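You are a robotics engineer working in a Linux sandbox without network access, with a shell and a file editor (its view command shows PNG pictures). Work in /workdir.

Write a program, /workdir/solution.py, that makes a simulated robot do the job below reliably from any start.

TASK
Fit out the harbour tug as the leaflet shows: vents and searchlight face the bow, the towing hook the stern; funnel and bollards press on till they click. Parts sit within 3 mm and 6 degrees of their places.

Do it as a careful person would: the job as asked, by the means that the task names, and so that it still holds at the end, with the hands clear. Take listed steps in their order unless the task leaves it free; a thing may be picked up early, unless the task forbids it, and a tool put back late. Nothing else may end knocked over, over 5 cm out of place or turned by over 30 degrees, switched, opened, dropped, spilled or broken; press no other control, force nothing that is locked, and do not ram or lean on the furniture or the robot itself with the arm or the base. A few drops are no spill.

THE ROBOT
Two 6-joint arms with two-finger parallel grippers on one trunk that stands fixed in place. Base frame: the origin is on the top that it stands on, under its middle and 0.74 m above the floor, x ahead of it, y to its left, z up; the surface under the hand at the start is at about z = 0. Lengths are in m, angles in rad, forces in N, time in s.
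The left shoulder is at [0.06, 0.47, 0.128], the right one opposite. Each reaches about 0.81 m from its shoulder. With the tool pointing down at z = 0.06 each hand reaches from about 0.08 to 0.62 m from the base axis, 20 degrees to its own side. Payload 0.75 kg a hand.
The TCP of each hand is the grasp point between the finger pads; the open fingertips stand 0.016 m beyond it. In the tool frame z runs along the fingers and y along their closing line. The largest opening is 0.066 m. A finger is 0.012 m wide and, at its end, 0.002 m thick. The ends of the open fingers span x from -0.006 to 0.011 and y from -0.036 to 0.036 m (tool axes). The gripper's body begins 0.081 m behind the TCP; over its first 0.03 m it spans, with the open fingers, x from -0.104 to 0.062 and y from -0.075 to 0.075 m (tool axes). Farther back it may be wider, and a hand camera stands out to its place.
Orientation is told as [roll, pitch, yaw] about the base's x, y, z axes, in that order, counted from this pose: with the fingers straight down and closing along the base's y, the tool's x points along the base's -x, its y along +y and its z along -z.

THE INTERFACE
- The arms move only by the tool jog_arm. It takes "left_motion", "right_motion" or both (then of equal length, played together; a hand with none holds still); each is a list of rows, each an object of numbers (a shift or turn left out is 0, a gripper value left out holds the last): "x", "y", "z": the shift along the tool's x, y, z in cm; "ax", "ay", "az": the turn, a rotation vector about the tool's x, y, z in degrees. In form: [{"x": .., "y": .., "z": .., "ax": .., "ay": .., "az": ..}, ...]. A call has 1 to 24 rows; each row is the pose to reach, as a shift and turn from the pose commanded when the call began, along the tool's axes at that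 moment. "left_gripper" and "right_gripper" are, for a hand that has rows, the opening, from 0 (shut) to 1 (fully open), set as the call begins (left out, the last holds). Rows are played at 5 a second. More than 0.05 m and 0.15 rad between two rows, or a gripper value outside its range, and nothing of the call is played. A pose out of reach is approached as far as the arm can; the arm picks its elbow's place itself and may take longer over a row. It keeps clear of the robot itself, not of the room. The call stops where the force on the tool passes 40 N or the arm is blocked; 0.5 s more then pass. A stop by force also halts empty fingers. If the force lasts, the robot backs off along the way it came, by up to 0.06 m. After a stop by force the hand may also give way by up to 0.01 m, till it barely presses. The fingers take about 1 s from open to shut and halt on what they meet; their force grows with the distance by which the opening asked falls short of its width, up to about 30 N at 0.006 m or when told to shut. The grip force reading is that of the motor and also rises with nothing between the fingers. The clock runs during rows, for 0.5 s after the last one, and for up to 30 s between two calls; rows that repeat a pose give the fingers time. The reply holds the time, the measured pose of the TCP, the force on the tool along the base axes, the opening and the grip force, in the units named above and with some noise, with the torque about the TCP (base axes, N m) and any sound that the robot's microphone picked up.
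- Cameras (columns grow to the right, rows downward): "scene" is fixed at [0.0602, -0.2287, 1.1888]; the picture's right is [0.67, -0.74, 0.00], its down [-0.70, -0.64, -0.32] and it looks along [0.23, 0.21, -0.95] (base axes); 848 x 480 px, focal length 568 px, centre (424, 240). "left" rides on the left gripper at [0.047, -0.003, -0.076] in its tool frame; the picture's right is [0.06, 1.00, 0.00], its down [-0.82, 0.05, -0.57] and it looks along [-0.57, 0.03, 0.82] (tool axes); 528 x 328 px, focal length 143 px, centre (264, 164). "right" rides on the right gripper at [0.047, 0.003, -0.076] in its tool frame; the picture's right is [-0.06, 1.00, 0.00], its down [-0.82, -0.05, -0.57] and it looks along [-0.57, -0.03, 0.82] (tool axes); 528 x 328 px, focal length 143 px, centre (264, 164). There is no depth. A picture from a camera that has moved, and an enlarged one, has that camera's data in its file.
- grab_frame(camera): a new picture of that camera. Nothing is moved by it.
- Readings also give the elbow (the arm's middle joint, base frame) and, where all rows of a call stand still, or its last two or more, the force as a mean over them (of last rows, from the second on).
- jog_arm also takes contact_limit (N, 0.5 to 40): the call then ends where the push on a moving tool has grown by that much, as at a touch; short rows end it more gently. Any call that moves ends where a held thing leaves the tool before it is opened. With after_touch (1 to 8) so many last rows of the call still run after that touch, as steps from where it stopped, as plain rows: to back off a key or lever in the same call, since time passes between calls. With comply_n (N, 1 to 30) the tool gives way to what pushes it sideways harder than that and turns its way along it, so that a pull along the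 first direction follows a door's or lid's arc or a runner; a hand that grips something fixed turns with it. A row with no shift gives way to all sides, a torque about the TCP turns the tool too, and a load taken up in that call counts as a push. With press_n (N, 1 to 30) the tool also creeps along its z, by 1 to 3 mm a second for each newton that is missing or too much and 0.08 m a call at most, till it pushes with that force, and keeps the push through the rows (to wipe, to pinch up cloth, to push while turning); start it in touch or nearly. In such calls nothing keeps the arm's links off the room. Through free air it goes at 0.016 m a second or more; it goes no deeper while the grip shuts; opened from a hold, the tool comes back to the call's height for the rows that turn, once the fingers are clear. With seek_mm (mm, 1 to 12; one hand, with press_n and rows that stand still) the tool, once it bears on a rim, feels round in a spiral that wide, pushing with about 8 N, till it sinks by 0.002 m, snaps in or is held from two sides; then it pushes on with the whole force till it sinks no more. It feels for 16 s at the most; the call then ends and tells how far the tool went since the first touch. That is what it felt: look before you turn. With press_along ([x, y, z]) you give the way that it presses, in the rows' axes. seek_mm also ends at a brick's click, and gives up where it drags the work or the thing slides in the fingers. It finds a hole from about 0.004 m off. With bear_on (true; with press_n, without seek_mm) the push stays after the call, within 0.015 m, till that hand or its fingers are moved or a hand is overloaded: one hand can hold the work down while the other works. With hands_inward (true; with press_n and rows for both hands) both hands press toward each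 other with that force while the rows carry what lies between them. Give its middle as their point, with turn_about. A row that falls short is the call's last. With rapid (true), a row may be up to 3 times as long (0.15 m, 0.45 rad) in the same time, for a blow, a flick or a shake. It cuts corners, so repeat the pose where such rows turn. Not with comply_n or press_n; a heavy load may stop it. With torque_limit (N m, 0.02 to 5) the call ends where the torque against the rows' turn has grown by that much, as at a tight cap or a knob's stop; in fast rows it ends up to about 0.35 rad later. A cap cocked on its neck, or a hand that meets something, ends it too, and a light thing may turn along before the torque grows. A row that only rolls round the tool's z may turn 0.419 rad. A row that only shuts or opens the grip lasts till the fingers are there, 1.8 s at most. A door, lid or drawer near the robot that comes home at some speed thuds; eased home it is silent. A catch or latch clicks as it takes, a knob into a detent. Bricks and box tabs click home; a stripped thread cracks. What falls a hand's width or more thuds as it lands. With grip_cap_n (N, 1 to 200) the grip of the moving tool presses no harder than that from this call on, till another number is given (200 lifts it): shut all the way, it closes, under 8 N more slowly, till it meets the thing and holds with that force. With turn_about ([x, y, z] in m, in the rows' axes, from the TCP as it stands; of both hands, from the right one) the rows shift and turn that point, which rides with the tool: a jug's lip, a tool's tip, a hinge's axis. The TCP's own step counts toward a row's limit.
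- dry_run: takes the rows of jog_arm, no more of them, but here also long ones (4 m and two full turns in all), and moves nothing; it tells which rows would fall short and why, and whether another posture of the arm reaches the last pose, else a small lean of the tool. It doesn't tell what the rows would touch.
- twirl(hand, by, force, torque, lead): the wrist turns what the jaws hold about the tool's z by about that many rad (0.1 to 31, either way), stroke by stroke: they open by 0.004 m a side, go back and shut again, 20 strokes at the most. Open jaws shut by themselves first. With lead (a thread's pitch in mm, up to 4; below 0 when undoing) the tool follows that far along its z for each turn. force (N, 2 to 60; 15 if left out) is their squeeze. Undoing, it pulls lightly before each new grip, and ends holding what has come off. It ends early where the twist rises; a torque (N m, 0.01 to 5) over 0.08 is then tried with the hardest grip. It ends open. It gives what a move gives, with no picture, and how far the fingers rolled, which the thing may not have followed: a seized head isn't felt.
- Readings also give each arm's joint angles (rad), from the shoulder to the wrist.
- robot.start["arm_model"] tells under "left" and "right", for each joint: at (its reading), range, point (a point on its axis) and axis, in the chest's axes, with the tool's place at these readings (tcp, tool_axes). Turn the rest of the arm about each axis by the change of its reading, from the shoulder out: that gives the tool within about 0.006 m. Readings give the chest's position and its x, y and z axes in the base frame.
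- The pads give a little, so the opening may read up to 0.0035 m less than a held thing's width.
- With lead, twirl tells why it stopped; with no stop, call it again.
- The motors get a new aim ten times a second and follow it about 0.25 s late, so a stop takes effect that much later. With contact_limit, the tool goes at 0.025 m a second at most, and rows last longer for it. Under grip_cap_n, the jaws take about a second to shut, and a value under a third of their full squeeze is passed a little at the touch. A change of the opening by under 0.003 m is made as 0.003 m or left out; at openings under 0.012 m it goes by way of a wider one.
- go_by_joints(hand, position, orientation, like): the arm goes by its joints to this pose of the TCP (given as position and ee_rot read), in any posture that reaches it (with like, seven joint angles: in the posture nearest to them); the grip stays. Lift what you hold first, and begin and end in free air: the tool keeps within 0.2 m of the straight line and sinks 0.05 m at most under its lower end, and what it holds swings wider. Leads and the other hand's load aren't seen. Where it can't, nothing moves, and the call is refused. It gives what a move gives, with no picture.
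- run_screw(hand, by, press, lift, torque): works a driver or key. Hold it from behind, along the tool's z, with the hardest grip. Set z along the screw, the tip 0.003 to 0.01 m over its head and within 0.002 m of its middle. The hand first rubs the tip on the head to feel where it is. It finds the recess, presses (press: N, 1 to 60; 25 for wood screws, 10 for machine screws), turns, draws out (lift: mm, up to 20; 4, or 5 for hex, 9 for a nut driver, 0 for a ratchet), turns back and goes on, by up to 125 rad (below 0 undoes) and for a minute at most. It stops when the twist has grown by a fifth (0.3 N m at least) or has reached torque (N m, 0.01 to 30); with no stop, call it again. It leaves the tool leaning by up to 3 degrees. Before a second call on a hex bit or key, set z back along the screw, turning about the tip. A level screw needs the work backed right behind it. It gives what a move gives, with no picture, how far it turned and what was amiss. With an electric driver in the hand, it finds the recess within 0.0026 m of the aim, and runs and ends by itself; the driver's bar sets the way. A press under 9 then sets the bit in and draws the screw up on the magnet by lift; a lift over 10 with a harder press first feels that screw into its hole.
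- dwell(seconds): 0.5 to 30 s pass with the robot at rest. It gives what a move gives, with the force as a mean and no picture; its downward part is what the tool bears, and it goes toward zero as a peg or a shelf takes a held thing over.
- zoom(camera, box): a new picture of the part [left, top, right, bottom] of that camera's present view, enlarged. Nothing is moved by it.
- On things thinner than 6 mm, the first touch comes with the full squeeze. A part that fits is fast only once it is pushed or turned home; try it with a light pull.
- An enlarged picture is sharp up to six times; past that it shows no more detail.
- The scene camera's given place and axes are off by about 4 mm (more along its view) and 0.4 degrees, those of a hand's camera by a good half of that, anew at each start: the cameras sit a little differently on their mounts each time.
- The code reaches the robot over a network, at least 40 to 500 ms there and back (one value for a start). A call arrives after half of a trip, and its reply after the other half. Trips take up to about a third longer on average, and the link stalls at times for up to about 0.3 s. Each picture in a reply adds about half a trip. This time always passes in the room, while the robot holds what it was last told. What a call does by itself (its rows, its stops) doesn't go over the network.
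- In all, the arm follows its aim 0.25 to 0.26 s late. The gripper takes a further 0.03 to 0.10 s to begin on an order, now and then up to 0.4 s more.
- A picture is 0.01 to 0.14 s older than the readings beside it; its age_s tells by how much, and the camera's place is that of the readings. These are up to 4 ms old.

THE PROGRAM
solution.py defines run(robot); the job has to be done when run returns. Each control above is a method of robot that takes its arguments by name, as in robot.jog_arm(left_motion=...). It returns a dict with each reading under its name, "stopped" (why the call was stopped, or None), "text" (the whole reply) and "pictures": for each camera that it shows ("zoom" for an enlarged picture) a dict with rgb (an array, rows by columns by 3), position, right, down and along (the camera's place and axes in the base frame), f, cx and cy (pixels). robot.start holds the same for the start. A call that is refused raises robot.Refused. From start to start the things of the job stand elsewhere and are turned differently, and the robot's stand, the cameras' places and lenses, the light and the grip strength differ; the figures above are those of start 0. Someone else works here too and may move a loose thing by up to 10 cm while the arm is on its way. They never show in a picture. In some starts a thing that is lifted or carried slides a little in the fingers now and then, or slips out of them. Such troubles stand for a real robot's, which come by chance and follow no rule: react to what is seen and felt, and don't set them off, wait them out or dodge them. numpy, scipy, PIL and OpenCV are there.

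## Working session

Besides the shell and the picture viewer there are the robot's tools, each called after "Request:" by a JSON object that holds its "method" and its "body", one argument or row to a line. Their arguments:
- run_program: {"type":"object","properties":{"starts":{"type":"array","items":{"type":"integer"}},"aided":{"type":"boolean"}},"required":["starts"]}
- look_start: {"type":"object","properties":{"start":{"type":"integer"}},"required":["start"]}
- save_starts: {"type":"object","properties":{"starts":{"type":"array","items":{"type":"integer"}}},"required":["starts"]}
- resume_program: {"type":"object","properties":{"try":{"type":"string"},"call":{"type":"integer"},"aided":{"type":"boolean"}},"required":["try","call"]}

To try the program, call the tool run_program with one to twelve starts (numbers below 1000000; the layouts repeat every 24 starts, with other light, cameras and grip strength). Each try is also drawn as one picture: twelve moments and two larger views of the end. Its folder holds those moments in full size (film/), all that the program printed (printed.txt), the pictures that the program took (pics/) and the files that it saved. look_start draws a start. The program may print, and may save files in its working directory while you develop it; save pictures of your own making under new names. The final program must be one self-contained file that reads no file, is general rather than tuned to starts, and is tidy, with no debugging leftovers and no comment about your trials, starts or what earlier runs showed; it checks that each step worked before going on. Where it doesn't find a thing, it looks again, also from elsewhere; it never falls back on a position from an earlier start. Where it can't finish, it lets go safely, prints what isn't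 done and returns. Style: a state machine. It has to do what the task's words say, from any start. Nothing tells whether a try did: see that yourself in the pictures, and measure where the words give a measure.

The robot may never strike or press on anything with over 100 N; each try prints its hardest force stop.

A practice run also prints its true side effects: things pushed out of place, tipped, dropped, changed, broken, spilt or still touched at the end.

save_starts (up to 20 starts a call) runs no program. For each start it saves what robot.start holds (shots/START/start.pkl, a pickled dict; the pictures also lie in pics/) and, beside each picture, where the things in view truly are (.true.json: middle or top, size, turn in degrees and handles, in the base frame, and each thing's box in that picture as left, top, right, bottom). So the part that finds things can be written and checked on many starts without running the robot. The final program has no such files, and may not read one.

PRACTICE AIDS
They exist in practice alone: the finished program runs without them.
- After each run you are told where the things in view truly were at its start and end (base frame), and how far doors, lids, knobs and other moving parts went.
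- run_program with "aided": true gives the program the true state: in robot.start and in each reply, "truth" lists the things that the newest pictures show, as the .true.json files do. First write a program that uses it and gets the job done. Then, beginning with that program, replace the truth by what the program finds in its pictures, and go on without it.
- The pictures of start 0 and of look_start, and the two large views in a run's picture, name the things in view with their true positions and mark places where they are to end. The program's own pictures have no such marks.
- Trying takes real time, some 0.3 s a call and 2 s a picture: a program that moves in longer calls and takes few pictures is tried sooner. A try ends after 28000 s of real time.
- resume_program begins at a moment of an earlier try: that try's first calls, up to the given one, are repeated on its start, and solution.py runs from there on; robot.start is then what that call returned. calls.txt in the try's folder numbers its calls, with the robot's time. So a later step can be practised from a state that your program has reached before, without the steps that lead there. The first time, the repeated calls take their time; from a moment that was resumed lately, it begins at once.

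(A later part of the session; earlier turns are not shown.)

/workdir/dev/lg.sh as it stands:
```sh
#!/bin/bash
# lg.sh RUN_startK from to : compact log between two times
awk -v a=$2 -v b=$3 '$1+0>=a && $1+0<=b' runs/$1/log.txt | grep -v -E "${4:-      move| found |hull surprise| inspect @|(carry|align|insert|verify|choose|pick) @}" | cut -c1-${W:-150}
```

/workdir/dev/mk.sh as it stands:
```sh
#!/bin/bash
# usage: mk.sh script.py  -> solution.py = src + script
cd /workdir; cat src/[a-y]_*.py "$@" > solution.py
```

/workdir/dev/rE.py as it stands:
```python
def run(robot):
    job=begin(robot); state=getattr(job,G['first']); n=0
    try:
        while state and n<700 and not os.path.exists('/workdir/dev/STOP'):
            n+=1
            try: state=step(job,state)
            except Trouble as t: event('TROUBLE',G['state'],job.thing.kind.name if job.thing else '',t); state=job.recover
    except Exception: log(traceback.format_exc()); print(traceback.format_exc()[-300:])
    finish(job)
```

```bash
cd /workdir && cat runs/046_start2053/pics/308_zoom.json; echo; cat runs/046_start2053/pics/315_right.json; echo; sed -n 1,33p src/j_plan.py; sed -n 116,122p src/d_with_kit.py; grep -n "^def bollard" -A5 src/d_things.py; grep -c "shove" runs/0{28,29,30,31,34,35}_*/events.txt | grep -v ":0" | tr '\n' ' '; grep -h "shove" runs/0{28,29,30,31,34,35}_*/events.txt
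```

```text
{"position": [0.5431, -0.0788, 0.086], "right": [-0.2216, -0.8316, -0.5093], "down": [-0.5007, -0.3513, 0.7912], "along": [-0.8368, 0.4304, -0.3385], "f": 458.0, "cx": 166.0, "cy": 295.5, "age_s": 0.037}
{"position": [0.5492, -0.149, 0.0967], "right": [-0.1104, -0.9507, -0.2898], "down": [-0.454, -0.2112, 0.8657], "along": [-0.8842, 0.2271, -0.4083], "f": 142.6, "cx": 264.0, "cy": 164.0, "age_s": 0.032}

# ---------------------------------------------------------------- choosing grasps

LEAST_ROOM = -1.5 * MM
SPARE_OPENINGS = np.array([14, 9, 5.5]) * MM
PAD, TIPS = frame([PAD_MIDDLE * MM, 0, 12 * MM]), np.array([PAD_MIDDLE, 0, FINGERTIP]) * MM
# Where room is short the hand may stand askew to a part, which then turns in line with the pads as they close.
SKEW_ANGLES = np.array([(roll, twist) for roll in (0, 8, -8, 16, -16, 24, -24) for twist in (0, 14, -14, 28, -28)]) * DEG
SKEWS = PAD @ frames(np.zeros(3), spin(0, SKEW_ANGLES[:, 0]) @ spin(2, SKEW_ANGLES[:, 1])) @ inverse(PAD)
SKEW_COSTS = np.abs(SKEW_ANGLES) @ [9.0, 4.0] + np.maximum(np.abs(SKEW_ANGLES) - 20 * DEG, 0) @ [12.0, 12.0]
STAGING_COST, EASY_COST, HARD_COST = 3.0, 3.0, 8.5
SHOVE_LEANS = (0, 0.25, *np.arange(0.45, 1.0, 0.08))


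def strain(arm, tools):
    """How awkward tool poses are for an arm; infinite where it can't take them."""
    higher = tools.copy()
    higher[..., 2, 3] += 0.035
    slack = np.minimum(arm.chain.solve(tools)[1], arm.chain.solve(higher)[1])
    lean = np.arccos(np.clip(-tools[..., 2, 2], -1, 1))
    lowest = (tools[..., 2, :3] @ HAND_CORNERS.T).min(-1) + tools[..., 2, 3]
    reach = np.linalg.norm(tools[..., :2, 3] - arm.chain.base[:2, 3], axis=-1)
    cost = 0.6 * lean + 2 * lean ** 2 + 8 * np.maximum(0.25 - slack, 0) + 10 * np.maximum(reach - 0.56, 0)
    for failed in arm.shunned:
        near = np.linalg.norm(tools[..., :3, 3] - failed[:3, 3], axis=-1) < 0.025
        cost = cost + 2.5 * near * np.exp(8 * ((tools[..., :3, :3] * failed[:3, :3]).sum((-1, -2)) - 3))
    return np.where((slack > 0.02) & (lean < 95 * DEG) & (lowest > 0.008), cost, np.inf)


def tightness(room):
    return (np.maximum(6 * MM - room, 0) / (3 * MM)) ** 2


    casing = Kind("engine casing", engine_casing(), 1, faces(92, 58, (24, 29)) + shaft(14, [41], 4.0, 3.5, 20)
                  + pinch(2, 36, [[x, 0, 18] for x in (0, 38, -38)], 3.0), entry=14)
    house = Kind("deckhouse", deckhouse(), 1, faces(92, 58, (26, 34)) + faces(24, 28, [46], 3.0, 16)
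                 + pinch(2, 42, [[x, y, 21] for x in (-8, 38) for y in (-20, 20)], 3.0), entry=14)
    bitt = Kind("bollard", bollard(), ROUND, shaft(12, [10], depth=3.0) + pinch(2, 22, [[0, 0, 11]], 1.0, 3.0),
                clicks=True, end_on=0)
    winch = Kind("anchor winch", anchor_winch(), 2, pinch(1, 28, [[0, 0, 19.5]]) + faces(22, 32, [6.5], 0.8))
180:def bollard(diameter=15, flange=2, foot=3.5, shaft=11.9, neck=15.5, brim=20, height=22, cap=15, crown=9.6, bore=6.6):
181-    return Model([turned([(0, diameter), (flange, diameter), (foot, shaft)], "black", sides=24, crease=0.7),
182-                  turned([(foot, shaft), (neck, shaft)], "black", sides=24, seams=(0, 1)),
183-                  turned([(neck, shaft), (brim, cap), (height, crown)], "black", sides=24, seams=(0,))],
184-                 [drawn_lines(oval(0, bore), -UP, crease=2.0, tone=[0.58] * 3)])
185-
```

```bash
cd /workdir && rm -f dev/STOP && dev/mk.sh dev/log.py dev/rE.py; r=046_start2054; awk '$2>840 && $2<1130' runs/$r/calls.txt | awk '{printf "%s%s", (NR%20==1?" |"$1"@"int($2)" ":""), ($4=="go_by_joints"?"G":substr($4,1,1))}' | fold -w 220
```

```text
 |604@841 jjzjjjzzzjjzjjjjjjjj |624@873 zzzjjjzjjjzzzjjjzjjj |644@902 jjjjjzzjjjjjjjjzjjjj |664@934 jjjjjzzzjjjjjzjjjzzz |684@961 jjzzjjjjjjjjGjGzzzjz |704@983 zjjjjjjjjjjzzzjjzzjj |724@1016 jjjjjjjjzzzjjzzjjjjj |744@104
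9 jjjjjjjzzzjjzzjjjjjj |764@1082 jjjzzzjjzzzjjzjjjjjj |784@1115 jjzzzjjjjzjjjj
```

Request:
{"method": "run_program", "body": {
  "starts": [2053,2054]
}}

```text
start 2053: the program ran to its end; ended at 1326 s after 1031 calls; force stops 2, the hardest at 41 N; side effects: none; picture: runs/047_start2053/film.png
truly, at the start (base frame, m): ballast weight middle [0.036, -0.264, 0.011], turned 150.0 degrees; drive motor middle [0.228, 0.075, 0.014], turned 138.0 degrees; battery pack middle [0.49, -0.204, 0.013], turned -177.0 degrees; radio receiver middle [0.273, -0.529, 0.011], turned 19.0 degrees; engine casing middle [0.125, 0.115, 0.023], turned 74.0 degrees; cowl vent middle [0.32, 0.263, 0.021], turned -172.0 degrees; cowl vent middle [0.171, -0.15, 0.021], turned 101.0 degrees; deckhouse middle [0.426, -0.503, 0.025], turned 112.0 degrees; wheelhouse middle [0.049, -0.166, 0.02], turned 93.0 degrees; wheelhouse roof middle [0.522, -0.285, 0.01], turned -169.0 degrees; tug searchlight middle [0.191, -0.215, 0.013], turned 15.0 degrees; mast middle [0.534, -0.407, 0.065], turned -162.0 degrees; anchor winch middle [0.178, -0.387, 0.015], turned -17.0 degrees; towing post middle [0.518, 0.095, 0.014], turned -146.0 degrees; lifeboat middle [0.478, 0.041, 0.013], turned -5.0 degrees; funnel middle [0.288, 0.008, 0.016], turned -101.0 degrees
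truly, at the end (base frame, m): drive motor middle [0.37, -0.071, 0.078], turned -90.0 degrees; battery pack middle [0.37, -0.172, 0.077], turned 89.0 degrees; radio receiver middle [0.37, -0.214, 0.075], turned -90.0 degrees; engine casing middle [0.37, -0.092, 0.087], turned -90.0 degrees; cowl vent middle [0.352, -0.068, 0.121], turned -91.0 degrees; cowl vent middle [0.388, -0.068, 0.121], turned -91.0 degrees; deckhouse middle [0.37, -0.193, 0.089], turned -90.0 degrees; wheelhouse middle [0.37, -0.208, 0.126], turned 90.0 degrees; wheelhouse roof middle [0.37, -0.208, 0.15], turned -90.0 degrees; tug searchlight middle [0.37, -0.208, 0.164], turned -90.0 degrees; mast middle [0.37, -0.26, 0.143], turned 90.0 degrees; anchor winch middle [0.37, -0.305, 0.093], turned -90.0 degrees; towing post middle [0.37, -0.026, 0.092], turned -90.0 degrees; lifeboat middle [0.37, 0.025, 0.091], turned -90.0 degrees; funnel middle [0.37, -0.112, 0.131], turned -101.0 degrees; deck bollard middle [0.33, -0.272, 0.089], turned -64.0 degrees
The tug is fitted out.
fitted 20 time 1326.4 real 1448 cpu 175

start 2054: the program ran to its end; ended at 1207 s after 841 calls; force stops 0; side effects: none; picture: runs/047_start2054/film.png
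truly, at the start (base frame, m): ballast weight middle [0.245, 0.342, 0.011], turned 33.0 degrees; drive motor middle [0.247, 0.157, 0.014], turned 3.0 degrees; battery pack middle [0.295, -0.201, 0.013], turned 86.0 degrees; radio receiver middle [0.15, -0.05, 0.011], turned 81.0 degrees; engine casing middle [0.121, 0.302, 0.023], turned 97.0 degrees; cowl vent middle [0.441, 0.233, 0.021], turned 131.0 degrees; cowl vent middle [0.15, 0.183, 0.021], turned 39.0 degrees; deckhouse middle [0.273, -0.337, 0.025], turned 89.0 degrees; wheelhouse middle [0.26, 0.057, 0.02], turned -132.0 degrees; wheelhouse roof middle [0.64, -0.238, 0.01], turned -129.0 degrees; tug searchlight middle [0.086, -0.081, 0.013], turned -22.0 degrees; mast middle [0.472, -0.3, 0.065], turned -97.0 degrees; anchor winch middle [0.0, -0.207, 0.015], turned -63.0 degrees; towing post middle [0.314, 0.249, 0.014], turned 126.0 degrees; lifeboat middle [0.484, 0.125, 0.013], turned 97.0 degrees; funnel middle [0.476, -0.121, 0.016], turned -165.0 degrees
truly, at the end (base frame, m): ballast weight middle [0.37, -0.012, 0.075], turned -90.0 degrees; drive motor middle [0.37, 0.03, 0.078], turned 90.0 degrees; engine casing middle [0.369, 0.008, 0.087], turned -90.0 degrees; cowl vent middle [0.352, 0.031, 0.121], turned -90.0 degrees; cowl vent middle [0.387, 0.031, 0.121], turned -90.0 degrees; deckhouse middle [0.37, -0.093, 0.089], turned -90.0 degrees; wheelhouse middle [0.37, -0.108, 0.126], turned -90.0 degrees; wheelhouse roof middle [0.37, -0.108, 0.15], turned -90.0 degrees; tug searchlight middle [0.37, -0.108, 0.164], turned -91.0 degrees; mast middle [0.37, -0.16, 0.143], turned 90.0 degrees; anchor winch middle [0.37, -0.205, 0.093], turned 90.0 degrees; towing post middle [0.37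, 0.074, 0.092], turned -90.0 degrees; lifeboat middle [0.37, 0.125, 0.091], turned -90.0 degrees; funnel middle [0.369, -0.012, 0.131], turned -140.0 degrees; deck bollard middle [0.41, -0.172, 0.089], turned -170.0 degrees; deck bollard middle [0.33, -0.172, 0.089], turned 15.0 degrees
The tug is fitted out.
fitted 20 time 1206.5 real 1282 cpu 144
```

```bash
cd /workdir && dev/mk.sh; cut -c1-130 runs/047_start2053/events.txt; grep "approach @.* bollard" runs/047_start2053/log.txt | cut -c1-110 | grep "\[45"; echo; cat runs/047_start2054/events.txt | cut -c1-130; for s in 2053 2054; do echo == $s; awk '/ press @/{p=1} / verify @/{p=0} p' runs/047_start$s/log.txt | grep "press @\|push\|click\|STOP" | sed 's/  */ /g' | cut -c1-90; done | tail -60
```

```text
234s shove bollard
271s look_about bollard
497s TROUBLE press bollard stopped in row 11 (left hand): the force on the tool passed its limit at 40 N (the readings are from af
516s TROUBLE press bollard stopped in row 11 (left hand): the force on the tool passed its limit at 41 N (the readings are from af
540s    click False bollard F 32
565s    click False bollard F 38
1053s TROUBLE carry funnel stopped in row 1 (right hand): the held thing left the tool; the commanded pose is now the measured one
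1055s find_dropped funnel
1061s look_about funnel
1264s    #330 seated False mast sup0.69 n173 tint0.88 sh1.00 s159 [-0.  -0.3 -0.1  0.1  0.2  7.5] v [-387.]
1267s    #332 seated False mast sup0.69 n273 tint0.83 sh1.00 s261 [-0.2  0.   0.3  0.1 -0.   7.3] v [-488.]
1270s    #334 seated False mast sup0.75 n224 tint0.75 sh1.00 s236 [-0.1 -0.9 -0.2  0.2  0.   7.7] v [-509.]
1270s mend mast

584s look_about bollard
 510.5 move [ 2. 0.7 0.6 0.3 -0. 0.1] push 13 [-14.7, 18.7, 22.3]
 513.3 move [ 0.4 2.9 0.1 0.3 -0.2 0.1] push 17 [-1.4, 3.2, 24.7]
 516.0 STOP jog_arm stopped in row 11 (left hand): the force on the tool passed its limit 
 516.0 move [ 1.4 1.1 1.4 0.4 -0.1 -0. ] push 21 [6.3, -6.7, 6.0]
 519.2 press @419
 524.4 move [ 1.5 -0.3 2.1 -0.2 -0.2 0. ] push 4 [-1.5, 2.0, 13.4]
 528.9 move [ 1.5 1.8 1.6 -0.2 -0.2 0.1] push 4 [0.3, 1.2, 12.9]
 533.2 move [ 2.5 0.3 2.1 -0.2 -0.3 0.1] push 4 [0.2, 0.6, 12.5]
 535.2 move [ 0.8 0.8 0.1 0.2 -0.1 0. ] push 9 [-5.8, 6.7, 15.3]
 537.7 move [-0.3 2.1 0.1 0.5 0. -0. ] push 13 [-3.0, 3.4, 17.1]
 540.1 move [ 1.2 0.2 0.6 0.3 -0.2 -0.1] push 17 [-7.3, 8.3, 32.1]
 540.1 EVENT click False bollard F 32
 544.5 press @440
 558.1 move [-0.9 -0.9 0.9 -0.1 -0.3 -0.2] push 4 [4.8, -5.9, 17.0]
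 559.9 move [-0.3 0.4 0.5 -0.1 -0.2 -0. ] push 9 [4.6, -5.3, 21.5]
 562.1 move [-0.3 0.2 0.5 0.1 -0. 0. ] push 13 [-7.2, 7.0, 24.9]
 564.7 move [ 0.1 0.1 0.5 -0. -0.3 -0. ] push 17 [7.0, -7.7, 37.8]
 564.7 EVENT click False bollard F 38
 569.1 press @455
 579.5 move [ 1. 0.6 1.6 -0.3 -0.4 0.1] push 4 [7.3, -8.1, 9.8]
 581.1 move [-0.3 0.4 0.3 -0. -0.3 0.1] push 9 [-4.2, 4.0, 14.2]
 583.4 move [-0.6 0.2 -0.3 0.3 0. -0.1] push 13 [-9.1, 8.5, 21.9]
 583.4 click True bollard F 22
 658.5 press @513
 665.0 move [-0.4 0.1 0.9 -0.2 -0.3 0.2] push 4 [6.8, -9.4, 7.6]
 666.6 move [ 0. 0.6 -0.2 -0.1 -0.2 -0. ] push 9 [-5.7, 9.3, 14.8]
 666.6 click True bollard F 15
 735.0 press @573
 742.1 move [-0.3 -0.1 0.9 0. -0. -0. ] push 4 [-1.2, 0.3, 15.4]
 743.5 move [ 0.2 0. -0.3 0.1 -0.1 -0. ] push 9 [2.9, 2.0, 21.6]
 743.5 click True bollard F 22
 810.0 press @627
 817.1 move [ 1.2 1.4 1.1 0. -0.1 0.2] push 4 [0.6, 0.3, 13.7]
 821.2 move [-0. -0.5 1.2 0. -0.1 -0.1] push 4 [-1.0, -1.6, 14.4]
 822.8 move [ 0.2 -0.1 -0.6 0.1 -0.2 -0. ] push 9 [-0.2, -0.3, 16.5]
 822.8 click True bollard F 16
1121.5 press @840
1128.9 move [-1.4 -0.5 1.1 0.2 -0.3 0.1] push 4 [10.3, 10.1, 8.7]
1130.3 move [-0.9 -0.7 0.1 -0. -0.1 -0. ] push 9 [5.4, 7.9, 20.0]
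1132.1 move [ 0.4 0. -0.6 0.1 0.2 0. ] push 13 [-6.5, -6.4, 20.7]
1132.1 click True funnel F 21
== 2054
 496.3 press @344
 508.1 move [ 0.1 -1.6 1.6 -0.3 -0.1 0.3] push 4 [2.6, -3.2, 16.0]
 511.2 move [-0.5 -0.1 1.4 -0.1 -0.1 0. ] push 4 [-7.3, 8.0, 10.6]
 513.0 move [ 0.3 -0.2 0.5 -0.1 -0.1 -0. ] push 9 [3.7, -4.2, 18.5]
 515.1 move [ 0.2 -0.2 -0.6 0.4 0.3 0. ] push 13 [1.1, -1.0, 26.8]
 515.1 click True bollard F 27
 558.2 press @385
 569.1 move [ 0.4 1.4 1. 0.3 -0.2 0.1] push 4 [8.0, 7.1, 17.3]
 570.8 move [ 0. -0.6 -0.2 -0.2 0.1 0. ] push 9 [-3.6, -4.2, 15.6]
 570.8 click True bollard F 16
 650.0 press @435
 656.3 move [-0.9 0.1 1.2 0.1 0.1 -0.1] push 4 [1.7, 2.6, 16.1]
 658.0 move [-0.2 0.5 0.1 0.1 -0. -0. ] push 9 [-2.1, -1.7, 18.4]
 659.8 move [-0.5 -0.7 0.2 -0.1 0.1 0.1] push 13 [-0.8, -0.2, 25.6]
 659.8 click True bollard F 26
 729.1 press @487
 738.8 move [ 0.9 0.3 0.1 0.2 0.1 -0.1] push 4 [-1.6, 0.8, 13.7]
 738.8 click True bollard F 14
```

```bash
cd /workdir
W=120 dev/lg.sh 047_start2053 462 511 "hull surprise| found |confirm|bear |(verify|align|insert|carry) @" | sed 's/  */ /g' | grep -v "move \[[^]]*\] *$"; grep " seated .*bollard" runs/047_start2053/log.txt | head -7 | sed 's/  */ /g' | cut -c1-120
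```

```text
 465.8 #182 grip sup0.68 n140 tint0.55 sh0.96 s33 [ 0.1 -0.1 -0. -0.3 0.1 -0.2] w 13.4
 465.8 ground [-0. 0.2 0.1 0. 0. -0. ]
 468.2 move [-0.3 0.5 -2.7 0.1 0. -0.1] push 2 [1.6, -3.8, 7.7]
 470.0 move [-0. -0. -0.3 0. 0.3 -0. ] push 5 [2.5, -5.9, 4.0]
 470.0 #184 grip sup0.71 n111 tint0.48 sh0.99 s26 [ 0.2 0.1 -0.5 -0.2 0.7 -0.1] w 13.5
 470.0 TRY bollard True 1 [-0.4 0.4 0.2 0.1 -0.4 -0.2] rise 0.3 lean 37
 471.0 move [-0.2 0.1 -0. 0.1 0.2 -0.1] push 2 [-8.7, 15.6, 1.8]
 475.2 ground [-0.1 -0.1 -0.3 0. 0. -0.1]
 475.2 #186 seated True bollard sup0.64 n177 tint0.28 sh1.00 s20 [ 0.2 -0.3 0.7 -0.2 0.2 -0.1] v []
 475.2 press @389
 483.5 ground [ 0.3 0.2 -0.1 0. -0. 0. ]
 487.5 move [ 1.1 0.2 2.1 -0.2 -0.2 -0. ] push 4 [-9.1, 11.1, 11.3]
 489.3 move [ 0.1 1.5 -0. 0.1 -0.2 -0.1] push 9 [6.6, -7.5, 20.3]
 491.5 move [1.7 0.8 0.4 0.2 0.1 0.2] push 13 [-1.6, 1.9, 25.8]
 494.3 move [ 0.5 2.3 0.4 0.2 -0.2 0. ] push 17 [-1.9, 1.4, 22.9]
 497.1 STOP jog_arm stopped in row 11 (left hand): the force on the tool passed its limit at 40 N (the readings are f
 497.1 move [ 2.4 0.7 1.4 0.3 -0.3 0.1] push 21 [6.3, -7.1, 4.5]
 497.1 EVENT TROUBLE press bollard stopped in row 11 (left hand): the force on the tool passed its limit at 40 N (the re
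 497.1 recover @399
 500.3 ground [0. 0.3 0.1 0. 0. 0. ]
 500.3 #189 seated True bollard sup0.82 n92 tint0.03 sh1.00 s11 [-0.1 -0.3 0.2 0.2 0.1 -0.3] v []
 500.3 press @404
 501.5 ground [ 0.3 -0.1 0.2 -0. -0. 0. ]
 506.5 move [ 0.6 -0.1 2.2 -0.1 -0.3 0. ] push 4 [-2.5, 2.1, 12.6]
 508.3 move [ 0.5 1.7 -0.1 0.3 -0.1 0.1] push 9 [-6.1, 6.6, 15.5]
 510.5 move [ 2. 0.7 0.6 0.3 -0. 0.1] push 13 [-14.7, 18.7, 22.3]
 475.2 #186 seated True bollard sup0.64 n177 tint0.28 sh1.00 s20 [ 0.2 -0.3 0.7 -0.2 0.2 -0.1] v []
 500.3 #189 seated True bollard sup0.82 n92 tint0.03 sh1.00 s11 [-0.1 -0.3 0.2 0.2 0.1 -0.3] v []
 519.2 #192 seated True bollard sup0.80 n97 tint0.03 sh1.00 s11 [-0.1 -0.1 0.4 0.3 -0. 0. ] v []
 544.5 #195 seated True bollard sup0.82 n105 tint0.04 sh1.00 s8 [ 0.1 -0.1 -0.1 0.1 0.1 0. ] v []
 569.1 #198 seated True bollard sup0.88 n157 tint0.03 sh1.00 s19 [ 0. -0.3 0. -0.1 0.2 -0.1] v []
 587.8 #201 seated True bollard sup0.65 n172 tint0.06 sh1.00 s8 [-0.1 0.1 0.2 0. 0. 0.1] v []
 658.5 #210 seated True bollard sup0.70 n154 tint0.28 sh0.94 s29 [ 1. -0.1 0.8 -0.1 0.1 -0.3] v []
```

```bash
cd /workdir && cat > dev/ps.py <<'E'
# press statistics: python3 dev/ps.py 029 030 ...
import sys,glob,re,collections,numpy as np
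steps=collections.Counter(); fails=[]; F=[]; ins=0
for r in sys.argv[1:]:
  for f in sorted(glob.glob(f'runs/{r}_*/log.txt')):
    on=False; seq=[]; n=0
    for l in open(f):
        if 'HEAR True insert' in l: ins+=1
        if ' press @' in l: on=True; seq=[]
        m=re.search(r'move \[(.*?)\] push (\d+) \[(.*?)\]',l)
        if on and m: seq.append((int(m[2]),[float(x) for x in m[3].split(',')]))
        if on and re.search('click (True|False) (bollard|funnel)|TROUBLE press (bollard|funnel)',l):
            on=False
            if 'click True' in l: steps[seq[-1][0]]+=1; F.append(seq[-1][1][2]); (n and fails.append((f.split('/')[1],l.split()[3],n))); n=0
            else: n+=1
    if n: fails.append((f.split('/')[1],'never',n))
print('in insert',ins,'presses',sum(steps.values()),sorted(steps.items())); print('F',np.percentile(F,[10,50,90,99]).round()); print(fails)
E
python3 dev/ps.py 029 030 031 034 035 038 047
```

```text
in insert 22 presses 289 [(4, 47), (9, 95), (13, 128), (17, 18), (19, 1)]
F [15. 20. 27. 36.]
[('029_start41', 'funnel', 1), ('029_start61', 'bollard', 2), ('029_start61', 'bollard', 1), ('030_start1010', 'bollard', 1), ('030_start1010', 'never', 6), ('031_start1021', 'bollard', 1), ('047_start2053', 'bollard', 4)]
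```

```bash
cd /workdir && ls && ls src dev && wc -l solution.py && cmp solution.py /tmp/solution_041.py && echo same; ls runs | tail -30
```

```text
dev
log.txt
m1.png
pics
runs
shots
solution.py
src
start0
t1.png
t2.png
t3.png
t_leaf.png
t_mos.png
dev:
T7.pkl
b1.py
b2.py
base0.py
bundle.py
c1.py
camlist.py
ck.py
col.pkl
common.py
crop.py
e1.py
ed.py
f0.py
f1.py
g1.py
g2.py
gr.py
h0.py
h1.pkl
h1.py
h2.pkl
h2.py
h3.py
h4.pkl
h4.py
h5.py
hard.py
hullp.py
i1.py
i2.py
i3.py
i4.py
j1.py
j2.py
j3.py
j4.py
j5.py
j6.py
j7.py
j8.py
k0.py
k1.py
k2.py
k3.py
k4.py
k9.py
kinds0.py
l1.py
lg.sh
lib.py
log.py
m1.py
m2.py
m3.py
m4.py
m5.py
mk.sh
mos.py
mos7.pkl
n1.py
n2.py
n3.py
names.py
o1.py
o2.py
o3.py
o4.py
o5.py
o6.py
o7.py
o8.py
off.py
p1.py
p10.py
p2.py
p3.py
p4.py
p5.py
p6.py
p7.py
p8.py
p9.py
partsp.py
plan_view.py
pp.pkl
pp.py
ps.py
pv2.py
q1.py
q2.py
q3.py
q4.py
rA.py
rB.py
rC.py
rD.py
rE.py
rF.py
rG.py
rS.py
rail.npy
refit.py
refit2.py
s1.py
s2.py
s3.py
s4.py
s5.py
s6.py
s7.py
sheet.py
show.py
t.py
t9.py
tmp_things.py
tr.py
u1.py
u2.py
u3.py
u4.py
u5.py
u6.py
u7.py
v1.py
v2.py
v3.py
v4.py
v5.py
v6.py
x0.py

src:
a_geom.py
b_shape.py
c_view.py
d_things.py
d_with_kit.py
e_arm.py
f_rig.py
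g_site.py
h_moves.py
i_find.py
j_plan.py
k_hand.py
l_job.py
3160 solution.py
same
041_start2040
041_start2041
041_start2042
041_start2043
041_start2044
041_start2045
041_start2046
041_start2047
041_start2048
041_start2049
041_start2050
041_start2051
042_start2041
043_start2041
044_start2041
045_start2041
046_start2052
046_start2053
046_start2054
046_start2055
046_start2056
046_start2057
046_start2058
046_start2059
046_start2060
046_start2061
046_start2062
046_start2063
047_start2053
047_start2054
```

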